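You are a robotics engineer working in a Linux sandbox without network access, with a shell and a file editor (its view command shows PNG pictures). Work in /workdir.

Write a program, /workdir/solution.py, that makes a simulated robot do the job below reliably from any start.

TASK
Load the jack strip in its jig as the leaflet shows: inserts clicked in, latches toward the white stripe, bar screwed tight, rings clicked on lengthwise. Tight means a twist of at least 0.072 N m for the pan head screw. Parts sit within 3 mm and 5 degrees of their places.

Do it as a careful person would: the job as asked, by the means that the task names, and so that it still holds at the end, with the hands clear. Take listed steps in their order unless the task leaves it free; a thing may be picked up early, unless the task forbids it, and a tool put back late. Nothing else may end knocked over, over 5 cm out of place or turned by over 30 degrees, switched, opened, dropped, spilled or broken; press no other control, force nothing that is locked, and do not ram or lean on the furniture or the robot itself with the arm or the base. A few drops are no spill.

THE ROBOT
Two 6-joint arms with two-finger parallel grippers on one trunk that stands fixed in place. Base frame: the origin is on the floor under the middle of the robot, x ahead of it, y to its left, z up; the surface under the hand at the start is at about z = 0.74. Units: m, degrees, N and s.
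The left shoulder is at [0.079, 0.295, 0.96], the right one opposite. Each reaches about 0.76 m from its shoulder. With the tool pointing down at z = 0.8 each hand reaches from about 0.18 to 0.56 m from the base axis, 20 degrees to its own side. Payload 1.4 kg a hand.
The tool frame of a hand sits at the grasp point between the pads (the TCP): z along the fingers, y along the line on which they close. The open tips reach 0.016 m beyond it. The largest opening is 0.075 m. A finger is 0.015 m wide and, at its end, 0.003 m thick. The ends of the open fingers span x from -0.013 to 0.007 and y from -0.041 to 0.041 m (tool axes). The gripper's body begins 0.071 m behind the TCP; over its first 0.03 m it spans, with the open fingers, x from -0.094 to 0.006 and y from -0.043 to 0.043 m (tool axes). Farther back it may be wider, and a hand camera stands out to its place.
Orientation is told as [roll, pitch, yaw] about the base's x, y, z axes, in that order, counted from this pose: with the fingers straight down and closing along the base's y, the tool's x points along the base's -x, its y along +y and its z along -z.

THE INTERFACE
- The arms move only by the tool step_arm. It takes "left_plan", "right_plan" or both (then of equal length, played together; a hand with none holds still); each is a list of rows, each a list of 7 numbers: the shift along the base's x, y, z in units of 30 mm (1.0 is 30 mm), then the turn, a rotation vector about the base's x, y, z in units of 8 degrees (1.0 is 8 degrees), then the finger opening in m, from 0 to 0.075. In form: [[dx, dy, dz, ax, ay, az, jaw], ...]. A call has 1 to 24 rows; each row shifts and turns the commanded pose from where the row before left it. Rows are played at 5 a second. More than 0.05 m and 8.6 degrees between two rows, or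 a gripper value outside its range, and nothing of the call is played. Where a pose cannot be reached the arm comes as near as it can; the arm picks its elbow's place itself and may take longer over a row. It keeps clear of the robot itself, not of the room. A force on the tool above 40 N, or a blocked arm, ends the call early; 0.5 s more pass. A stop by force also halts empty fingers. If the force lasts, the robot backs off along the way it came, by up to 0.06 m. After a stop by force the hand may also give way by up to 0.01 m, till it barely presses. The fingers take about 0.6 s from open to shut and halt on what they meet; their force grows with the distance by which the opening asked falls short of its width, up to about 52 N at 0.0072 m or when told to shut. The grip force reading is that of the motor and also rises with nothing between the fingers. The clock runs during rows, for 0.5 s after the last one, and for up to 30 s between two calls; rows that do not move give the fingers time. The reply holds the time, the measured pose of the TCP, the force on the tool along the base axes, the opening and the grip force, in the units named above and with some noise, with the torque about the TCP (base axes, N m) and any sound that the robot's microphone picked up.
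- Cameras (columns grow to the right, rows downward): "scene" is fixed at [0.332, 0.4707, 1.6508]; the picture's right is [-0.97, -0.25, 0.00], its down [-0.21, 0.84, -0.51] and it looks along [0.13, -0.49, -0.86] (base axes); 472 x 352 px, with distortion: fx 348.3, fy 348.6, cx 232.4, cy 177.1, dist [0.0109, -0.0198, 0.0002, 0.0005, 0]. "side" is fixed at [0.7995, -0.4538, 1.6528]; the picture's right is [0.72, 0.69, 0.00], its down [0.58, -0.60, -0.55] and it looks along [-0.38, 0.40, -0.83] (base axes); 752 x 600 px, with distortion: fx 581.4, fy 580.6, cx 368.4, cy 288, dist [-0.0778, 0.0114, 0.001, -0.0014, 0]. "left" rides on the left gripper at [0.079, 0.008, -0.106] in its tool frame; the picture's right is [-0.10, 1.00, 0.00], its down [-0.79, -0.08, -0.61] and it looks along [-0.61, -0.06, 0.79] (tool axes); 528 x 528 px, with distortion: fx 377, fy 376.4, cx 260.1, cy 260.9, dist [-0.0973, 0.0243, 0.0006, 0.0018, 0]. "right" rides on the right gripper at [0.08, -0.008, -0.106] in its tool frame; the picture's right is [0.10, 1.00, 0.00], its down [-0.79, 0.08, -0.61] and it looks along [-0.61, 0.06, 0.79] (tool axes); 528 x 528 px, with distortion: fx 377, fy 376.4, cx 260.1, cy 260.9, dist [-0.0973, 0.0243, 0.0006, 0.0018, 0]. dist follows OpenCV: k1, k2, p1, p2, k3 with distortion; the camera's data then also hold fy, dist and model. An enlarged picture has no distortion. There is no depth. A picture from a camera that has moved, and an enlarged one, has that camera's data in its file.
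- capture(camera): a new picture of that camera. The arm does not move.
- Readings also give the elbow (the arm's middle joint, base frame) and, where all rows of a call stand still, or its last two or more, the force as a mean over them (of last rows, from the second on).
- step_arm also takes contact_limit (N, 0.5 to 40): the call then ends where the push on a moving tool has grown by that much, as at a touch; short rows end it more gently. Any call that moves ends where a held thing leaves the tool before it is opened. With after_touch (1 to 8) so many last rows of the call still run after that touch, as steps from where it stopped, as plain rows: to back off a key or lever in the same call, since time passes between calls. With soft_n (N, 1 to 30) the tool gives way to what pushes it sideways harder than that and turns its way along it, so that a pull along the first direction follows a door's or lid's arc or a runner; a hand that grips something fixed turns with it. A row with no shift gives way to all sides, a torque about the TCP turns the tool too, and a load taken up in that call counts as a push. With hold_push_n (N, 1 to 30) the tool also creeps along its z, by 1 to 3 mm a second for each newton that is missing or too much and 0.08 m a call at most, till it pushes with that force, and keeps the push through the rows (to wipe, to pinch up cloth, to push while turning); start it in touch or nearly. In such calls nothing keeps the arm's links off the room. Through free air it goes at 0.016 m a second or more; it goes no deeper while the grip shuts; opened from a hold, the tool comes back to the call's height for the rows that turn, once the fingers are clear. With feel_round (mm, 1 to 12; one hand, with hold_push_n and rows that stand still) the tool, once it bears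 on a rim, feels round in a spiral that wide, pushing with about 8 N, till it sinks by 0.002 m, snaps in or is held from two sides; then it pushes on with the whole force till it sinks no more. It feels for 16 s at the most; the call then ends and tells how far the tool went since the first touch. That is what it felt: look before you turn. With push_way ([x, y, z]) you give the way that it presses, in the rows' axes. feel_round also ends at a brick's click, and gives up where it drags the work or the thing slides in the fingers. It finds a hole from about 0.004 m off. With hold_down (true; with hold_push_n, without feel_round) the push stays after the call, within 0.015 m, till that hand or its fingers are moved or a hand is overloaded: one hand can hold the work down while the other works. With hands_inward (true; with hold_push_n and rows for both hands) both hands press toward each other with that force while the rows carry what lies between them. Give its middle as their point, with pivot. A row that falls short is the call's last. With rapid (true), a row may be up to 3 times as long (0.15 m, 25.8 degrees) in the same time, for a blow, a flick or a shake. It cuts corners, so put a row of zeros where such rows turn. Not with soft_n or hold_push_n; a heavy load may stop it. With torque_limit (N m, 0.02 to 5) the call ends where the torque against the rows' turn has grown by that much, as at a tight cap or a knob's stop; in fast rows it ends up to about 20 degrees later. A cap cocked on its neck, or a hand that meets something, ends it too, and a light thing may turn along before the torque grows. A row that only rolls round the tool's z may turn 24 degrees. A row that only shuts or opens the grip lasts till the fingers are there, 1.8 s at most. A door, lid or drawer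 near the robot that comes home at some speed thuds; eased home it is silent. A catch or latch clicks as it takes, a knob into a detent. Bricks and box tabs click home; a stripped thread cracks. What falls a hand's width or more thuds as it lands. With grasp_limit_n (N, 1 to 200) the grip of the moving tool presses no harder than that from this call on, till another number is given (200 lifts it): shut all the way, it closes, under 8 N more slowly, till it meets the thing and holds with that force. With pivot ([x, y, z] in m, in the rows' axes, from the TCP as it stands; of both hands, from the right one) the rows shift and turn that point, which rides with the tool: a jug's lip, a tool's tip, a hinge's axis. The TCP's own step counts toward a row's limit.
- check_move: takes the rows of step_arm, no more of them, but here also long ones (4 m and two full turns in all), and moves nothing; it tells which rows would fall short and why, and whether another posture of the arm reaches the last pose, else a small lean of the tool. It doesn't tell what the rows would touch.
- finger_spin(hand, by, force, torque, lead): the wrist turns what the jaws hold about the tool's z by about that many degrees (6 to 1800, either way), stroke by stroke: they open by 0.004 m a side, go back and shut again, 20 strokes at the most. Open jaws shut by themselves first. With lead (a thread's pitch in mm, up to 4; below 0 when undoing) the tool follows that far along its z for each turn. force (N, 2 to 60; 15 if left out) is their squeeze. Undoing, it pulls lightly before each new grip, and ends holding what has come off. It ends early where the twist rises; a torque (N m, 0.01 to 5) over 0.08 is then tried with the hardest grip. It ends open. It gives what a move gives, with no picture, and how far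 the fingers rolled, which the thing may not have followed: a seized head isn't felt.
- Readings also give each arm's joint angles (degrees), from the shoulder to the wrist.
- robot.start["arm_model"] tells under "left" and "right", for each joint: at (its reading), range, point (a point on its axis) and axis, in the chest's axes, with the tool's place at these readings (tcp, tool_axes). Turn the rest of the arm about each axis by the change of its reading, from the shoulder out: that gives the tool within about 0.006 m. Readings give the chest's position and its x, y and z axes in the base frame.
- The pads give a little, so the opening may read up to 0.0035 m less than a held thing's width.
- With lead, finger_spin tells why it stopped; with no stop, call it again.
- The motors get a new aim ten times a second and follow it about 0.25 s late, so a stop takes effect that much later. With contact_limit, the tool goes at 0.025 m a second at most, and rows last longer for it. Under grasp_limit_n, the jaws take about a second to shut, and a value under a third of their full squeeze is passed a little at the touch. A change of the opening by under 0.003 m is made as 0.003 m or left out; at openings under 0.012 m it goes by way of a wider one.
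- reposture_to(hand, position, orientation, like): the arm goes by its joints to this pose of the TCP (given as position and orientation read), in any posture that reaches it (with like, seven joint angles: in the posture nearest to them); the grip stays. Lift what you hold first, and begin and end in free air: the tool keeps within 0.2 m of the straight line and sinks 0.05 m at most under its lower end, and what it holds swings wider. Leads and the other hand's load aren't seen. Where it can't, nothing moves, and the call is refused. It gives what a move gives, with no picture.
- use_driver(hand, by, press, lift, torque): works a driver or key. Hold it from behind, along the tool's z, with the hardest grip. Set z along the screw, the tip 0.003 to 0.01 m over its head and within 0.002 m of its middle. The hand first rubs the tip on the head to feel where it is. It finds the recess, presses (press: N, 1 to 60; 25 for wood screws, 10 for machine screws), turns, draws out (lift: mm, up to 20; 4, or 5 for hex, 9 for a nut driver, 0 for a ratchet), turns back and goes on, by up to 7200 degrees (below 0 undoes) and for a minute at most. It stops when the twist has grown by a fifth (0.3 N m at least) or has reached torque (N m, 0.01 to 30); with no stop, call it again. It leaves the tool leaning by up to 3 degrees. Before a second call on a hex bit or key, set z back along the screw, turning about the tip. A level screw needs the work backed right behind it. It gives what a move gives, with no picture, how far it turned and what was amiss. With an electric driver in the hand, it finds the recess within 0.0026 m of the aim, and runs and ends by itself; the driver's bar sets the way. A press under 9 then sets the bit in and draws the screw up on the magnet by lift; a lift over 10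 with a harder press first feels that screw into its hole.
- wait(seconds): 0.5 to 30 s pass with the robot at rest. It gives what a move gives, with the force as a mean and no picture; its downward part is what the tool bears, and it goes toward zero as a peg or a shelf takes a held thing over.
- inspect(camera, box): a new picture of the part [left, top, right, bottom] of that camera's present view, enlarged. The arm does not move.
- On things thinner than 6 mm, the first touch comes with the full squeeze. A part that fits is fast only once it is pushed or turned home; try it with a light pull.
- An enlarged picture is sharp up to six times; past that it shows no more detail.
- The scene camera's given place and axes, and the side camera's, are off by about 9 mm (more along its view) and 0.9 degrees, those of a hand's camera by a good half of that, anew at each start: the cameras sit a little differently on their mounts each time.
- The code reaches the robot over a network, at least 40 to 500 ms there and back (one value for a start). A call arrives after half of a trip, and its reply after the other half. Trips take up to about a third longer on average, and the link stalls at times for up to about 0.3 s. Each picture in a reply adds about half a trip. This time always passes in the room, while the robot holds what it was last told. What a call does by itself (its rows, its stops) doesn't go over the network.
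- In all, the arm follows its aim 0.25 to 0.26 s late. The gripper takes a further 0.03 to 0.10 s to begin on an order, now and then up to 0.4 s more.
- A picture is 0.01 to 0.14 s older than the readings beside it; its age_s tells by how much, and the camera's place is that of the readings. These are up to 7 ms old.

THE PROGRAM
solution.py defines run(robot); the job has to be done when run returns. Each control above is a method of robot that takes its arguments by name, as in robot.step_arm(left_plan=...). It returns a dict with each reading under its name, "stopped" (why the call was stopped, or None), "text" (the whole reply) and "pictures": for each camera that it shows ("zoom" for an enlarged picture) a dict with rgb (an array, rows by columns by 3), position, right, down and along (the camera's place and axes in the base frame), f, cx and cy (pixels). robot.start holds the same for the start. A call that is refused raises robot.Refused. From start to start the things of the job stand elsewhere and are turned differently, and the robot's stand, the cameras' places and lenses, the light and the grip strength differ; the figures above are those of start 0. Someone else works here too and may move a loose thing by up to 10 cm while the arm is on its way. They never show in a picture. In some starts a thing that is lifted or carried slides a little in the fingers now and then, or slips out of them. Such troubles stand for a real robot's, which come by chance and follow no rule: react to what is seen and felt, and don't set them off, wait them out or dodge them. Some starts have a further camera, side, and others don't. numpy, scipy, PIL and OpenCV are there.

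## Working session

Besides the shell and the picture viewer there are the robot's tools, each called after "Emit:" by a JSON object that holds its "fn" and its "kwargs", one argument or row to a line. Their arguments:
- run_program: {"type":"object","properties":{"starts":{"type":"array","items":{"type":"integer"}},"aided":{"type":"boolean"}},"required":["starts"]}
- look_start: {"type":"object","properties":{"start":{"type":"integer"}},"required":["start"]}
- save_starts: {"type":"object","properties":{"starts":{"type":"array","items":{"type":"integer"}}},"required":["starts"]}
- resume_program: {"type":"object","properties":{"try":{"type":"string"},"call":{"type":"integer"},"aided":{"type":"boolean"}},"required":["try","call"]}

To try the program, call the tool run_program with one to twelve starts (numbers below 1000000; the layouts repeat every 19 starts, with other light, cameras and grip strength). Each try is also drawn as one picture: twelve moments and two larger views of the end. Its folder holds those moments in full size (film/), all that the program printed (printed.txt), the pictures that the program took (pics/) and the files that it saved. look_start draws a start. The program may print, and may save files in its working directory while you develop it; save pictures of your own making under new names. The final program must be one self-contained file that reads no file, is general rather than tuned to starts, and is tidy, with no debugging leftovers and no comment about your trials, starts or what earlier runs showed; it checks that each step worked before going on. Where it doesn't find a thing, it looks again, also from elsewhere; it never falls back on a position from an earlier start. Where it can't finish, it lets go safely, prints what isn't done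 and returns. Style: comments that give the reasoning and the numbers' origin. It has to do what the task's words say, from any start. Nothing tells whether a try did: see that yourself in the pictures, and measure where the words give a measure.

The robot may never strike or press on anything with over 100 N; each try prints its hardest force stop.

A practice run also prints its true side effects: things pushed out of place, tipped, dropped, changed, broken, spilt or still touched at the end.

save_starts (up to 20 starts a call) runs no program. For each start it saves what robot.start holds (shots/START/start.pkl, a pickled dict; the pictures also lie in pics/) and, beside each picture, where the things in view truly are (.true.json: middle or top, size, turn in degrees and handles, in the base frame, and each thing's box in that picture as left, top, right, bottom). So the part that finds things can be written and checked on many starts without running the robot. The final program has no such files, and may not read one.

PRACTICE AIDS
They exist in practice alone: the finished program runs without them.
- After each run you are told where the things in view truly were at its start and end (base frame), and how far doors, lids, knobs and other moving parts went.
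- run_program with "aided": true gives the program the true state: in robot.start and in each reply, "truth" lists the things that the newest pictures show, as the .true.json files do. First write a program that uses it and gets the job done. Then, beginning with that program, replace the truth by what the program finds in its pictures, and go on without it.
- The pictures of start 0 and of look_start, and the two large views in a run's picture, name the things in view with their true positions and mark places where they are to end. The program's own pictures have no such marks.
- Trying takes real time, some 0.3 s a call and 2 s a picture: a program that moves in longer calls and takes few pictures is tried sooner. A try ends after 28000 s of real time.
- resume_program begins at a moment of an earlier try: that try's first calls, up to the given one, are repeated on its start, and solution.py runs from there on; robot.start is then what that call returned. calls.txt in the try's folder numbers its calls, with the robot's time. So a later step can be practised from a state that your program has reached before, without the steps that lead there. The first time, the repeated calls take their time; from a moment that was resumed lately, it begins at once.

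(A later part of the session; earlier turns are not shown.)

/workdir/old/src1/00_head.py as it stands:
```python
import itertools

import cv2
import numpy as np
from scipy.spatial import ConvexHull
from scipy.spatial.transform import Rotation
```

```bash
cd /workdir/dev && cat > k3.py <<'E'
import numpy as np,cv2,sys
im=np.full((1200,1600,3),255,np.uint8)
for r,n in enumerate(sys.argv[1:]):
    A=np.load(f'/workdir/runs/{n}/o.npy');x=(10+np.arange(len(A))*1580/len(A))
    for k,(c,m,sc,name) in enumerate(((2,8,50,'j2'),(3,9,50,'j3'),(15,18,9,'z'))):
        y0=100+200*k+600*r;mid=A[:,c].mean()
        for col,i in(((0,0,0),c),((0,0,255),m)):
            P=np.c_[x,y0-(A[:,i]-mid)*sc].astype(np.int32);cv2.polylines(im,[P],False,col,1,cv2.LINE_AA)
            for p in P: cv2.circle(im,tuple(map(int,p)),2,col,-1)
        if name=='j3': cv2.polylines(im,[np.c_[x,y0+80-A[:,19]*1.5].astype(np.int32)],False,(255,0,0),1)
        cv2.putText(im,n+' '+name+' %g px/unit'%sc,(5,y0-80),0,.5,(0,120,0))
cv2.imwrite('../pics/m.png',im)
E
python3 k3.py 016_start27 016_start25
```

```text
(no output)
```

View /workdir/pics/m.png

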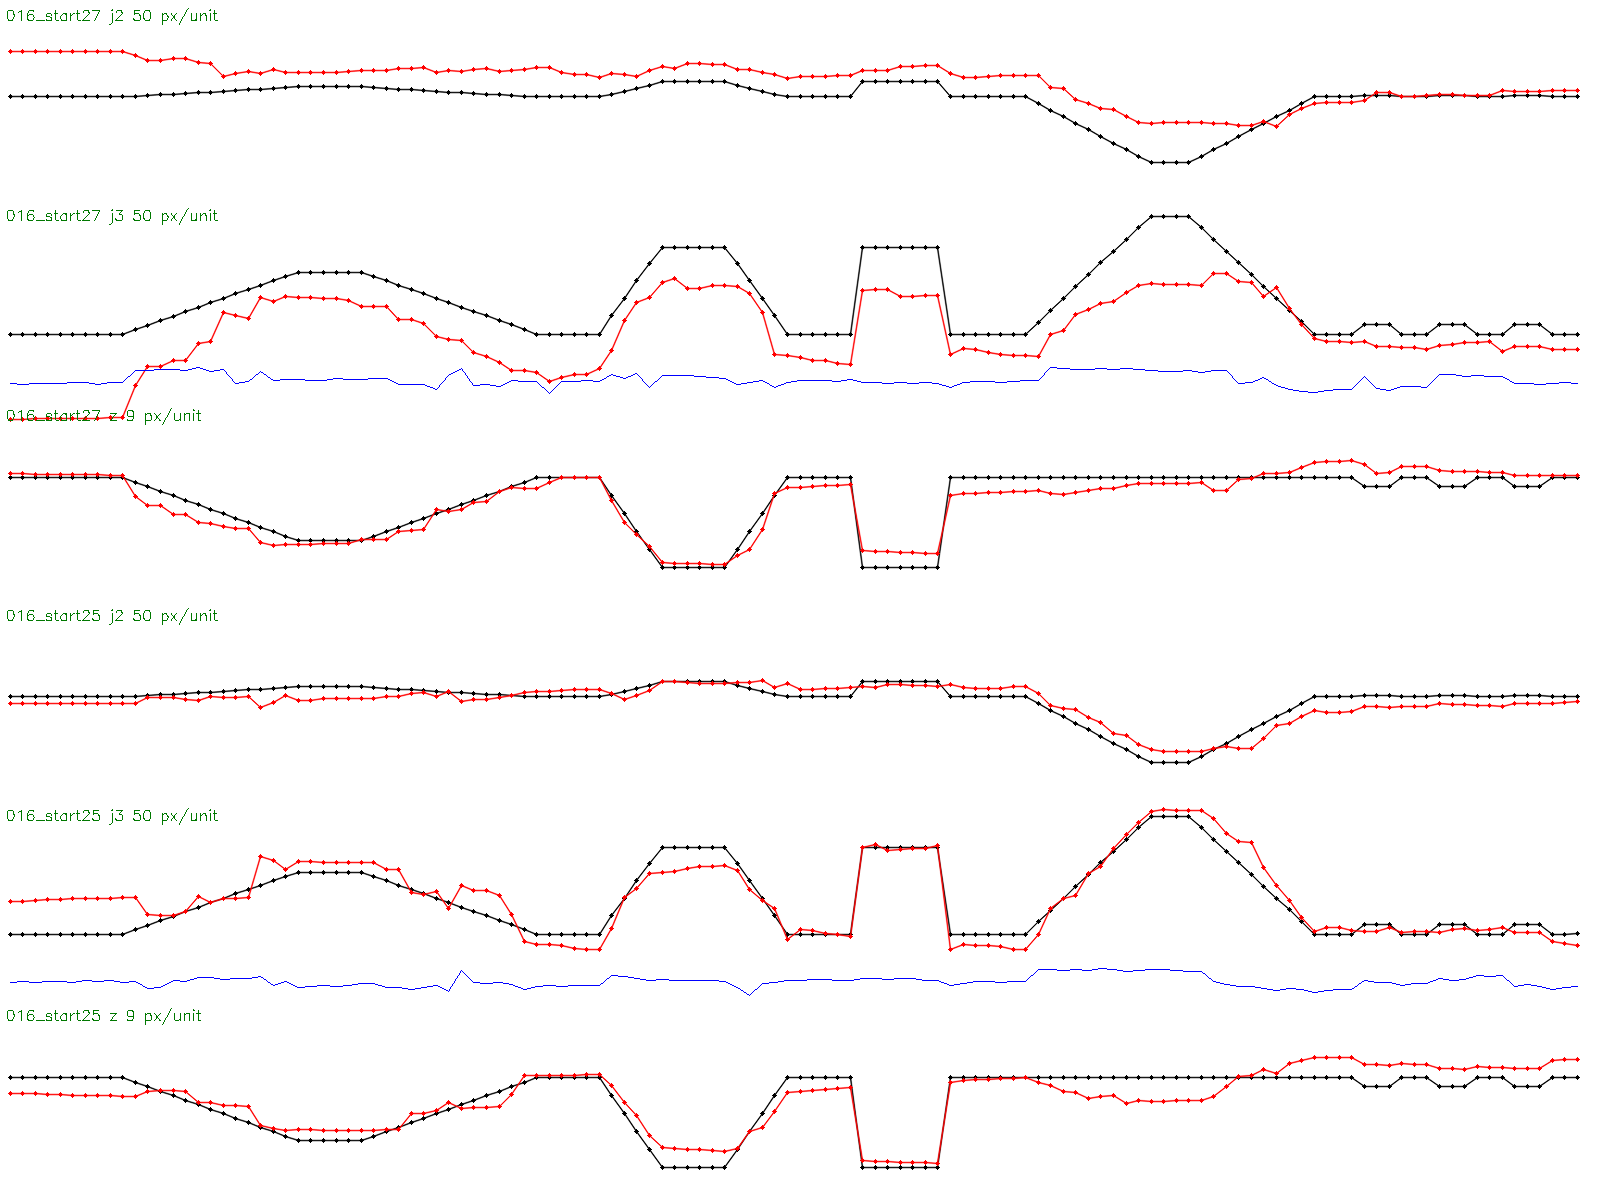

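```bash
cd /workdir && ls && wc -l src/* && cat build.py ed.py
```

```text
build.py
dev
ed.py
mont.py
old
pics
runs
shots
solution.py
src
start0
tr.py
    9 src/00_head.py
   34 src/05_dev.py
   66 src/10_geometry.py
  129 src/20_shapes.py
  171 src/30_parts.py
  180 src/40_vision.py
   45 src/45_colours.py
  240 src/50_arm.py
   79 src/60_ground.py
  243 src/70_bench.py
  103 src/80_plans.py
  201 src/85_hands.py
 1500 total
import sys,glob
# build.py [final | dev/eN.py]
a=sys.argv[1] if len(sys.argv)>1 else ''
t=''.join(open(f).read() for f in sorted(glob.glob('/workdir/src/*.py')))
if a=='final': t=''.join(l for l in t.splitlines(True) if not l.rstrip().endswith('#DEV'))
elif a: t+=open(a).read()
compile(t,'solution.py','exec');open('/workdir/solution.py','w').write(t);print(t.count('\n'),'lines')
def sub(f,a,b,n=1):
    import glob
    f=glob.glob('/workdir/src/%s*'%f)[0] if len(f)<4 else f
    s=open(f).read();assert a in s,('missing',a);assert n!=1 or s.count(a)==1,('multiple',a);open(f,'w').write(s.replace(a,b))
def between(f,a,b,new):
    import glob
    f=glob.glob('/workdir/src/%s*'%f)[0]
    s=open(f).read();i=s.index(a);j=s.index(b,i+1) if b else len(s);open(f,'w').write(s[:i]+new+s[j:])
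```

```bash
cd /workdir && cat src/00_head.py src/05_dev.py src/10_geometry.py src/30_parts.py
```

```text
import copy
import itertools

import cv2
import numpy as np
from scipy.optimize import least_squares
from scipy.spatial import ConvexHull
from scipy.spatial.transform import Rotation

import pickle, time  #DEV
np.set_printoptions(suppress=True, linewidth=250, precision=2)  #DEV
U = np.array([1e3, 1e3, 1e3, 57.3, 57.3, 57.3])  #DEV
DEV = dict(lines=[], pics=[], fits=[], calls=[], clock=0.0, echo=False, n=0)  #DEV
def log(*a):  #DEV
    line = '%6.1f c%d ' % (DEV['clock'], len(DEV['calls'])) + ' '.join('%.2f' % x if isinstance(x, float) else str(x) for x in a)  #DEV
    DEV['lines'].append(line)  #DEV
    if DEV['echo']: print(line)  #DEV
def trace(arm, rows, options):  #DEV
    r = arm.reply  #DEV
    extra = [l for l in r['text'].split('\n') if not l.startswith(('left_', 'right_', 'chest', 'clock', 'left joints', 'right joints'))]  #DEV
    log('  mv', arm.side[0], rows, (arm.tool[:3, 3] * 1e3).round(1), 'lag', (gap(arm.reading, arm.command) * U).round(1), 'F', arm.force, 'T', r[arm.side + '_ft_torque'], 'jaw', arm.opening * 1e3, r[arm.side + '_grasp_force'], options or '', r['stopped'] or '', extra or '')  #DEV
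def numbered(arm, data, picture):  #DEV
    picture.number = len(DEV['pics'])  #DEV
    DEV['pics'].append(dict(call=len(DEV['calls']), side=arm.side, data={k: v for k, v in data.items() if k != 'rgb'}, camera=picture.camera, tool=arm.tool, opening=arm.opening))  #DEV
    return picture  #DEV
def noted(tag, picture, kind, frame, score, others=(), **more):  #DEV
    DEV['fits'].append(dict(tag=tag, pic=picture.number, kind=kind, frame=frame, score=score, others=[(t.kind, t.frame) for t in others], **more))  #DEV
    log('  fit', tag, 'p%d' % picture.number, kind, (gap(frame, np.eye(4)) * U).round(1), float(score), *[v for k, v in more.items() if isinstance(v, (float, str))])  #DEV
class Recorder:  #DEV
    def __init__(s, robot): s.robot, s.start, s.Refused = robot, robot.start, robot.Refused  #DEV
    def __getattr__(s, name):  #DEV
        def call(**k):  #DEV
            r = getattr(s.robot, name)(**k)  #DEV
            DEV['clock'] = r.get('clock') or DEV['clock']  #DEV
            DEV['calls'].append((name, k, dict(r, pictures={c: {a: b for a, b in p.items() if a != 'rgb'} for c, p in r.get('pictures', {}).items()})))  #DEV
            for t in r.get('truth') or []:  #DEV
                now = (t.get('centre'), t.get('yaw'), t.get('tilt'))  #DEV
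                if (t['name'], str(now)) not in DEV.setdefault('told', set()): DEV['told'].add((t['name'], str(now))); log('  TRUE', t['name'], *now)  #DEV
            return r  #DEV
        return call  #DEV
    def save(s):  #DEV
        open('log.txt', 'w').write('\n'.join(DEV['lines']) + '\n')  #DEV
        pickle.dump(dict(DEV, start=s.start), open('dev.pkl', 'wb'))  #DEV
# ---------------------------------------------------------------------------
# Poses (4 x 4 matrices, metres)
# ---------------------------------------------------------------------------

MM = 0.001
X, Y, Z = np.eye(3)
FINGERS_DOWN = np.diag([-1.0, 1.0, -1.0])   # tool axes at orientation [0, 0, 0]


def unit(v):
    return v / np.maximum(np.linalg.norm(v, axis=-1, keepdims=True), 1e-12)


def turn(vector):
    """Rotation matrix of a rotation vector."""
    return cv2.Rodrigues(np.asarray(vector, float))[0]


def turn_vector(matrix):
    return Rotation.from_matrix(matrix).as_rotvec()


def pose(rotation=None, position=(0, 0, 0)):
    out = np.eye(4)
    if rotation is not None:
        out[:3, :3] = rotation
    out[:3, 3] = position
    return out


def shift(x=0.0, y=0.0, z=0.0):
    return pose(None, (x, y, z))


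def spin(axis, degrees):
    return pose(turn(np.radians(degrees) * np.asarray(axis)))


def inverse(frame):
    return pose(frame[:3, :3].T, -frame[:3, :3].T @ frame[:3, 3])


def carry(frame, points):
    return np.asarray(points) @ frame[:3, :3].T + frame[:3, 3]


def gap(goal, frame):
    """Shift and rotation vector, in the outer axes, that take frame to goal; also for stacks of frames."""
    rotation = goal[..., :3, :3] @ np.swapaxes(frame[..., :3, :3], -1, -2)
    return np.concatenate([goal[..., :3, 3] - frame[..., :3, 3], turn_vector(rotation)], -1)


def stepped(frame, step):
    """The opposite of gap: frame after such a shift and rotation."""
    return pose(turn(step[3:]) @ frame[:3, :3], frame[:3, 3] + step[:3])


def angle_between(a, b):
    return np.degrees(np.arccos(np.clip(unit(a) @ unit(b), -1, 1)))


def spread(mm, degrees):
    """Standard deviations of a pose; each part is one number or one for each axis."""
    return np.r_[np.broadcast_to(mm, 3) * MM, np.radians(np.broadcast_to(degrees, 3))]


# ---------------------------------------------------------------------------
# The parts. All sizes were measured by fitting these shapes to close-up
# pictures; the ports' pitch sets the scale.
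# ---------------------------------------------------------------------------

# The leaflet: the colour for each of the ports 1 to 10, and its three insert steps.
LOADING = ("blue", "yellow", "white", "blue", "green", "red", "blue", "white", "yellow", "green")
INSERT_STEPS = (("blue",), ("red", "yellow"), ("green", "white"))

COUNTS = {"bar": 1, "screw": 2, "ring": 2, "holder": 2, **{colour: LOADING.count(colour) for colour in LOADING}}

LENGTHS = {"bar": 238.8, "holder": 100.0}
PITCH = 19.5
PORTS = [(4.5 - port) * PITCH for port in range(10)]
POST = 112.0            # from the strip's middle to each screw
POCKET_FLOOR = 35.3     # the bar rests this high above the plate
NOSE = 7.4              # an insert enters its port this deep
INSERT_TOPS = {"blue": 29.45, "yellow": 29.45, "red": 29.45, "green": 31.5, "white": 19.45}
BAR_HEIGHT, BAR_TAB = 11.0, 3.0
RING_HOLE = 48.6        # from the bar's middle to each ring
SCREW_HEAD, SCREW_SHANK = 4.1, 9.85
THREAD = 34.0           # a screw's tip meets the thread this high above the plate
RING_PEG = 7.0
FINGERTIP = 12.8        # beyond the tool's origin, as pictures show it
PAD = 16.0              # the pads touch this far beyond it, as the robot's description says
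WIDE_OPEN = 0.075

# The port numbers as pen strokes, in tenths of a millimetre to the right and upward.
DIGITS = {
    "1": "-17,20 1,29 0,-27 | -17,-27 17,-27",
    "2": "-18,20 -9,28 6,28 14,19 11,6 -15,-17 -21,-27 16,-28",
    "3": "-18,20 -6,29 11,26 15,10 -3,0 16,-10 13,-26 -7,-30 -19,-19",
    "4": "9,-29 10,29 3,28 -24,-14 20,-15",
    "5": "13,28 -16,28 -18,2 3,7 16,-2 13,-23 -5,-29 -20,-19",
    "6": "13,23 2,29 -13,24 -20,0 -13,-25 1,-30 14,-23 15,-2 2,5 -16,-2",
    "7": "-20,29 17,28 -2,-5 -9,-29",
    "8": "-6,-1 -19,17 -9,29 10,28 16,15 6,5 -19,-7 -15,-27 8,-30 18,-15 5,4",
    "9": "-17,-22 -5,-30 11,-24 18,1 11,25 -4,29 -18,21 -16,-3 7,-6 12,10",
    "0": "-2,29 -14,23 -17,-2 -13,-24 1,-30 13,-22 16,0 13,22 3,29",
}


def port_numbers():
    """Without its numbers the strip looks the same when shifted by one port."""
    corner, step = np.array([-22.0, -100.0]), 0.05
    mask = np.zeros((220, 4000), np.uint8)
    for port, y in enumerate(PORTS):
        number = str(port + 1)
        for place, digit in enumerate(number):
            middle = np.array([-16.75, y - 5.0 * (place - (len(number) - 1) / 2)])
            for stroke in DIGITS[digit].split("|"):
                right, up = np.array([point.split(",") for point in stroke.split()], float).T / 10
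                cells = (np.c_[up, -right] + middle - corner) / step
                cv2.polylines(mask, [cells[:, ::-1].round().astype(np.int32)], False, 1, int(1.2 / step))
    return Lettering(mask, corner, step)


def make_strip():
    """Origin: top middle of the plate; x toward the stripe, y toward port 1. With its jig."""
    lead, half_x, half_y, cut = 0.9, 8.17, 7.41, 3.14   # a port, its chamfer and its two keyed corners
    wall = ((lead, 0), (0, -lead), (0, -8))
    pieces = [port_numbers(),
              Piece(block((14.95, 20.7), (-100.15, 100.15), (-1, 0.05)), "white"),
              Piece(block((-42.65, 42.65), (-150, 150), (-28, -8), 2.5), "wood")]
    for above, below in zip([None] + PORTS, PORTS + [None]):
        rib = [(101.8, 0), (101.8, -8)] if above is None else [(above - half_y - out, z) for out, z in wall]
        rib += [(-101.8, 0), (-101.8, -8)] if below is None else [(below + half_y + out, z) for out, z in wall]
        pieces.append(Piece([(x, y, z) for x in (-12, 12) for y, z in rib], "black"))
    for s in (-1, 1):
        rail = [(22, 0), (22, -8)] + [(half_x + out, z) for out, z in wall]
        pieces.append(Piece([(s * x, y, z) for y in (-101.8, 101.8) for x, z in rail], "black"))
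        for y in PORTS:
            key = [(u - half_x, y + s * (half_y - v), z) for out, z in wall
                   for far in [cut + 1.5 - 1.414 * out] for u, v in ((-1.5, -1.5), (far, -1.5), (-1.5, far))]
            pieces.append(Piece(key, "black"))
        floor, top = POCKET_FLOOR, POCKET_FLOOR + 4
        end = [(block((-22, 22), (101.8, 127), (-8, -2)), "black"),
               (block((-11.75, 11.75), (POST - 7.9, POST + 7.9), (-8, 30.4), 1), "black"),
               (block((-12, 12), (POST - 8, POST + 11.4), (29.4, floor)), "black"),
               ([(x, POST + y, z) for x in (-12, 12) for y, z in
                 ((11.4, floor), (11.4, top), (9.4, top), (7.9, top - 1.5), (7.9, floor))], "black"),
               (block((-35, 35), (127.4, 145), (-10, -0.8), 1.2), "wood"),
               (block((-12, 12), (150, 172), (-28, -24)), "unknown")]   # the bracket that holds the jig down
        for t in (-1, 1):
            end += [([(t * x, POST + y, z) for y in (-8, 7.9) for x, z in
                      ((12, floor), (12, top), (9.85, top), (8.35, top - 1.5), (8.35, floor))], "black"),
                    (block((t * 22.5, t * 35), (102, 127.4), (-10, -0.8), 1.2), "wood")]
        pieces += [Piece(np.multiply(points, (1, s, 1)), paint) for points, paint in end]
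    return Shape(pieces)


def make_insert(colour):
    """Origin: middle of the nose's underside; x toward the latch."""
    top = INSERT_TOPS[colour]
    nose = [(x, s * y) for x, y in ((8.05, 7.25), (-5.05, 7.25), (-8.05, 4.25)) for s in (-1, 1)]
    latch = [(x, y, z) for y in (-4.5, 4.5) for x, z in ((9.5, 8.4), (10.8, 8.4), (11.85, 18), (9.5, 18))]
    pieces = [Piece(block((-10.5, 10.5), (-8.2, 8.2), (NOSE, top), 1), colour),
              Piece(prism(nose, (0, NOSE + 1)), colour), Piece(latch, colour)]
    if colour == "white":       # coax coupler: nut, barrel and core
        pieces += [Piece(lathe([(6.5, top - 1), (6.5, 21.6), (5.7, 22.4)], 6, phase=0.5), "brass"),
                   Piece(lathe([(4.7, top), (4.7, 32.15), (3.5, 33.35)], 10, phase=0.5), "brass"),
                   Piece(lathe([(3.06, top), (3.06, 33.55)], 10, phase=0.5), "white")]
    for s in (-1, 1):
        if colour == "green":   # fibre coupler: two dust caps
            pieces.append(Piece(block((-4.06, 4.06), (s * 0.7, s * 6.3), (top - 1, 32.6), 0.4), "white"))
        elif colour != "white":  # jack: two rows of teeth
            pieces += [Piece(block((x - 1.55, x + 1.55), (s * 2.9, s * 7.9), (top - 1, 30.25), 0.45), "white")
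                       for x in np.arange(-2, 3) * 4.2]
            pieces.append(Piece(block((-8.4, 8.4), (s * 3.1, s * 7.7), (top - 1, 29.55)), "black"))
    return Shape(pieces)


def make_bar():
    """Origin: middle of the underside; y along the bar."""
    square = [(1.414 * half, z) for half, z in ((3.27, 0), (3.27, BAR_HEIGHT - 1), (4.27, BAR_HEIGHT))]
    round_hole = [(3.0, 0), (3.0, BAR_TAB - 0.7), (3.7, BAR_TAB)]
    pieces = []
    for s in (-1, 1):
        pieces += pierced((-8.05, 8.05), (s * 99.7, s * 119.4), (0, s * POST), round_hole, "steel", 12)
        pieces += pierced((-8.05, 8.05), (0, s * 99.7), (0, s * RING_HOLE), square, "steel", 4, 0.5)
        pieces.append(Piece(lathe(square[:2], 4, (0, s * RING_HOLE), 0.5), "hole"))   # its walls look dark
    return Shape(pieces)


def make_ring():
    """Origin: tip of the peg; x along the ring."""
    boxes = [((-15, 15), (-6, 6), (0, 4.1)), ((-3.1, 3.1), (-3.1, 3.1), (-RING_PEG, 2))]
    for s in (-1, 1):
        boxes += [((s * 15, s * 11.05), (-6, 6), (4.1, 22.25)), ((s * 15, s * 1.55), (-6, 6), (22.25, 26.2))]
    return Shape([Piece(block(*box, 0.93) + RING_PEG * Z, "orange") for box in boxes])


def make_screw():
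    """Origin: the tip."""
    neck, top = SCREW_SHANK, SCREW_SHANK + SCREW_HEAD
    return Shape([Piece(lathe([(4.56, neck), (4.56, top - 1.1), (3.65, top)], 20), "shiny"),
                  Piece(lathe([(2.87, neck + 1), (2.87, top + 0.01)], 20), "recess"),
                  Piece(lathe([(2.5, 1), (2.5, neck + 1)]), "shiny"),
                  Piece(lathe([(1.75, 0), (2.1, 1)]), "shiny")])


def make_holder():
    """The block that holds the rings or the screws. Origin: middle of its top; y along it."""
    return Shape([Piece(block((-17, 17), (-50, 50), (-11, 0), 0.3), "wood"),
                  Piece(block((-17, 17), (-72, 72), (-15.5, -10)), "unknown")])   # its foot and brackets


def finger_pieces(opening, paint):
    """In the tool's frame. The side toward the camera is straight, the back slopes at 45 degrees."""
    def section(up, thick, back_thick, inset=0.0):
        inner, z = opening / MM / 2 - 0.76 + 0.066 * up, FINGERTIP - up
        front, back = 7.0 - 0.033 * up - inset, -5.1 - 1.0 * up
        return [(front, inner, z), (front, inner + thick - 0.7, z), (front - 0.7, inner + thick, z),
                (back, inner, z), (back, inner + back_thick, z)]

    knee = section(24.1, 6.7, 5)
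    halves = section(0, 3.1, 3.1, 0.5) + section(0.5, 3.6, 3.6) + knee, knee + section(66, 22.6, 10)
    return [Piece(np.multiply(half, (1, s, 1)), paint) for half in halves for s in (-1, 1)]


def make_hand(opening):
    """What the hand hides from its own camera."""
    body = Piece(block((-94, 6), (-90, 90), (-101, -50)), "unknown")
    return Shape(finger_pieces(opening, "unknown") + [body])


SHAPES = {colour: make_insert(colour) for colour in INSERT_TOPS}
SHAPES.update(strip=make_strip(), bar=make_bar(), ring=make_ring(), screw=make_screw(), holder=make_holder(),
              fingers=Shape(finger_pieces(WIDE_OPEN, "black")))
```

```bash
cd /workdir && cat src/50_arm.py
```

```text
# ---------------------------------------------------------------------------
# The arms. The world's frame is the strip's: each arm learns from pictures of
# the strip where it stands and how far its readings are off.
# ---------------------------------------------------------------------------

TABLE = -28 * MM                # the jig holds the plate this far above the table
TABLE_IN_BASE = 0.74            # from the robot's description
JOINTS = [0, 1, 3, 4, 5, 6]     # the third of the seven angles belongs to no joint
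ROW_UNITS = spread(30, 8)


class Trouble(Exception):
    """A step did not work."""


def squared(frame):
    """A frame whose axes were given with few digits, made square again."""
    return pose(turn(turn_vector(frame[:3, :3])), frame[:3, 3])


def camera_frame(data):
    return squared(pose(np.array([data["right"], data["down"], data["along"]]).T, data["position"]))


class Chain:
    """An arm's joints as the robot describes them. Works on stacks of postures and frames."""

    def __init__(self, start, side):
        model = start["arm_model"][side]
        chest = pose(np.array(start["chest axes"]).T, start["chest position"])
        self.zero = np.radians(model["at"])[JOINTS]
        self.limits = np.radians(model["range"])[JOINTS].T
        self.limits[0, 2] = np.radians(20)   # the robot will not stretch its elbow any further
        self.tool = squared(chest @ pose(np.array(model["tool_axes"]).T, model["tcp"]))
        self.points = carry(chest, model["point"])[JOINTS]
        self.axes = unit(np.array(model["axis"])[JOINTS] @ chest[:3, :3].T)
        self.twists = np.zeros((6, 4, 4))
        self.twists[:, :3, :3] = np.cross(np.eye(3), self.axes[:, None])
        self.twists[:, :3, 3] = np.cross(self.points, self.axes)

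    def forward(self, angles):
        """The tool's frames and their Jacobians."""
        frames, axes, points = np.tile(np.eye(4), (len(angles), 1, 1)), [], []
        for twist, axis, point, angle in zip(self.twists, self.axes, self.points, (angles - self.zero).T):
            axes.append(frames[:, :3, :3] @ axis)
            points.append(frames[:, :3, :3] @ point + frames[:, :3, 3])
            angle = angle[:, None, None]
            frames = frames @ (np.eye(4) + np.sin(angle) * twist + (1 - np.cos(angle)) * (twist @ twist))
        frames = frames @ self.tool
        columns = np.concatenate([np.cross(axes, frames[:, :3, 3] - np.array(points)), axes], -1)
        return frames, np.moveaxis(columns, 0, -1)

    def solve(self, goals):
        """The postures nearest to the goals, whatever the joints' limits, and whether they reach them."""
        angles = np.tile(np.radians([0.0, 30, 80, 60, 90, 0]), (len(goals), 1))   # hand down, elbow up
        scale = np.array([1, 1, 1, 0.2, 0.2, 0.2])   # a radian counts as the hand's length
        open_ = np.arange(len(goals))
        for _ in range(22):
            if not len(open_):
                break
            frames, jacobians = self.forward(angles[open_])
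            misses, jacobians = gap(goals[open_], frames) * scale, jacobians * scale[:, None]
            flipped = np.swapaxes(jacobians, 1, 2)
            steps = np.linalg.solve(flipped @ jacobians + 1e-5 * np.eye(6), flipped @ misses[..., None])[..., 0]
            angles[open_] += steps * np.minimum(1, 0.5 / (np.abs(steps).max(1, keepdims=True) + 1e-12))
            angles[:, 2] = np.maximum(angles[:, 2], self.limits[0, 2])
            open_ = open_[np.linalg.norm(misses, axis=1) > 0.03 * MM]
        return angles, ~np.isin(np.arange(len(goals)), open_)


class Arm:
    # What is unknown about an arm, with the spread that each part was seen to have: the
    # strip's pose in the base frame, the zeros of the joints, and the camera's seat on the hand.
    DOUBTS = np.r_[spread((1000, 1000, 10), (0.4, 0.4, 1000)),
                   np.radians([0.5, 0.5, 0.5, 4, 2, 3]), spread(5, 0.4)]

    def __init__(self, robot, side):
        self.robot, self.side = robot, side
        self.outward = 1 if side == "left" else -1
        self.chain = Chain(robot.start, side)
        self._note(robot.start)
        self.command, self.jaw = self.reading, WIDE_OPEN
        self.lens = robot.start["pictures"][side]
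        self.given_mount = inverse(self.reading) @ camera_frame(self.lens)
        self.sightings, self.finger_sighting = [], None
        self.expected = np.r_[0, 0, TABLE_IN_BASE - TABLE, np.zeros(15)]
        self._assume(self.expected)

    # --- where the hand truly is

    def _assume(self, errors):
        self.errors = errors
        self.stand = inverse(stepped(pose(turn(errors[5] * Z)), np.r_[errors[:5], 0]))
        self.offsets = errors[6:12]
        self.mount = stepped(self.given_mount, errors[12:])

    def _angles(self, read_frame):
        return self.chain.solve(read_frame[None])[0][0]

    def placed(self, angles):
        """The true tool frames for postures as the motors read them."""
        return self.stand @ self.chain.forward(angles + self.offsets)[0]

    def postures(self, frames):
        """Motor angles for true tool frames, and the degrees left to the nearest limit (below 0: no way)."""
        angles, reached = self.chain.solve(inverse(self.stand) @ np.array(frames))
        angles = angles - self.offsets
        slack = np.minimum(angles - self.chain.limits[0], self.chain.limits[1] - angles).min(1)
        return angles, np.where(reached, np.degrees(slack), -90)

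    @property
    def tool(self):
        return self.placed(self._angles(self.reading)[None])[0]

    @property
    def aim(self):
        """Where the tool would be if the soft joints followed their command exactly."""
        return self.placed(self._angles(self.command)[None])[0]

    def anchor(self, error=None):
        """Takes out an error that a picture has shown at this posture; with none, goes back to the calibration."""
        if error is None:
            self._assume(self.errors)
        else:
            self.stand = inverse(error) @ self.stand

    def learn_fingers(self, picture, fit):
        self.finger_sighting = inverse(picture.camera) @ fit.frame
        self._calibrate()

    def learn_strip(self, picture, fit):
        # Play in the joints leaves about 0.7 mm and 0.13 degrees that no calibration explains.
        covariance = np.linalg.inv(fit.weight + np.eye(6)) + np.diag(spread(0.7, 0.13) ** 2)
        self.sightings.append((self._angles(self.reading), inverse(picture.camera) @ fit.frame,
                               np.linalg.inv(np.linalg.cholesky(covariance))))
        if len(self.sightings) == 1:
            strip = inverse(self.stand) @ fit.frame
            self.errors = np.r_[strip[:3, 3], 0, 0, np.arctan2(strip[1, 0], strip[0, 0]), self.errors[6:]]
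        self._calibrate()

    def _calibrate(self):
        def misses(errors):
            self._assume(errors)
            parts = [(errors - self.expected) / self.DOUBTS]
            if self.finger_sighting is not None:   # the fingers are fitted to about 0.3 mm
                parts.append((self.mount @ self.finger_sighting)[:3, 3] / (0.3 * MM))
            if self.sightings:
                angles, strips, scales = map(np.array, zip(*self.sightings))
                parts.append(scales @ gap(self.placed(angles) @ self.mount @ strips, np.eye(4))[..., None])
            return np.concatenate([part.ravel() for part in parts])

        self._assume(least_squares(misses, self.errors, loss="soft_l1", f_scale=2, max_nfev=40).x)
        log('calib', self.side, len(self.sightings), self.errors[:6] * U, np.degrees(self.offsets), self.errors[12:] * U, 'worst', np.abs(misses(self.errors)).max().round(1))  #DEV

    # --- moving

    def _note(self, reply):
        rotation = Rotation.from_euler("xyz", reply[f"{self.side}_orientation"], degrees=True).as_matrix()
        self.reading = pose(rotation @ FINGERS_DOWN, reply[f"{self.side}_position"])
        self.opening = reply[f"{self.side}_opening"]
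        self.force = np.array(reply[f"{self.side}_contact_force"])
        self.reply = reply

    def play(self, angles, jaw=None, pace=40, rest=0, **options):
        """Moves through postures, at most pace mm a row. Tells whether it got to the end."""
        self.jaw = self.jaw if jaw is None else float(np.clip(jaw, 0, WIDE_OPEN))
        rows = []
        for frame in self.chain.forward(np.clip(angles, *self.chain.limits))[0]:
            step = gap(frame, self.command)
            count = int(max(np.linalg.norm(step[:3]) / (pace * MM), np.linalg.norm(step[3:] / ROW_UNITS[3:]))) + 1
            rows += [[*(step / count / ROW_UNITS).tolist(), self.jaw]] * count
            self.command = frame
        rows += [[0.0] * 6 + [self.jaw]] * rest
        self.heard = ""
        for first in range(0, len(rows), 24):
            self._note(self.robot.step_arm(**{f"{self.side}_plan": rows[first:first + 24]}, **options))
            self.heard += self.reply["text"]
            trace(self, len(rows), options)  #DEV
            if self.reply["stopped"] or "out of reach" in self.reply["text"]:
                self.command = self.reading   # a call that ends early leaves the command where the tool is
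                return False
        return True

    def move(self, frame, **options):
        """Aims the tool at a true frame, along a straight line."""
        return self.play(self.postures([frame])[0], **options)

    def correct(self, frame, **options):
        """Changes the aim by what the tool lacks to a frame. Joints that stick and slip overshoot
        small steps by about as much again, so the first 2 mm and 0.6 degrees count half."""
        miss = gap(frame, self.tool)
        return self.move(stepped(self.aim, miss - np.clip(miss, -spread(2, 0.6), spread(2, 0.6)) / 2), **options)

    def settle(self, frame, within):
        """Corrects till the tool is within so many millimetres of a frame, along its own axes."""
        for _ in range(6):
            if (abs(carry(inverse(frame), self.tool[:3, 3])) < np.multiply(within, MM)).all():
                break
            self.correct(frame)

    def rise(self, height, **options):
        return self.move(shift(z=height) @ self.aim, **options)

    def feel_in(self, force):
        """Feels round for a hole below and pushes home. The robot then leaves its command where the
        tool has got to, or, if it found nothing, 5 mm lower."""
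        unfinished = self.move(self.aim, rest=10, hold_push_n=force, push_way=[0, 0, -1], feel_round=3)
        self.command = shift(z=-5 * MM * unfinished) @ self.reading

    def reset_aim(self):
        """Rows only add to the robot's command; this sets it. For use in free air."""
        position, orientation = (self.reply[f"{self.side}_{name}"] for name in ("position", "orientation"))
        self._note(self.reply)
        self.command = self.reading
        self._note(self.robot.reposture_to(hand=self.side, position=position, orientation=orientation))
        trace(self, 0, 'reset')  #DEV

    def grip(self, jaw, **options):
        self.move(self.aim, jaw=jaw, **options)

    # --- looking

    def look(self, point=None, width=None, past_fingers=True):
        """A picture about width metres wide at a point, or of the whole view."""
        box = [0, 0, *(np.array(self.lens["rgb"].shape[1::-1]) - 1)]
        if point is not None:
            seen = carry(inverse(self.tool @ self.mount), point)
            flat = seen[:2] / seen[2]
            flat *= 1 + self.lens["dist"][0] * min(flat @ flat, 1)
            half = np.clip(width / seen[2] * self.lens["f"], box[2] / 6, box[2]) / 2   # sharp up to six times
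            middle = np.clip(flat * self.lens["f"] + (self.lens["cx"], self.lens["cy"]), half, np.array(box[2:]) - half)
            box = [*(middle - half), *(middle + half)]
        data = self.robot.inspect(camera=self.side, box=[int(round(edge)) for edge in box])["pictures"]["zoom"]
        self.reading = camera_frame(data) @ inverse(self.given_mount)   # the arm may have crept since
        tool = self.tool
        blinds = [(make_hand(self.opening), tool)] if past_fingers else []
        return numbered(self, data, Picture(data, tool @ self.mount, blinds))  #DEV
        return Picture(data, tool @ self.mount, blinds)
```

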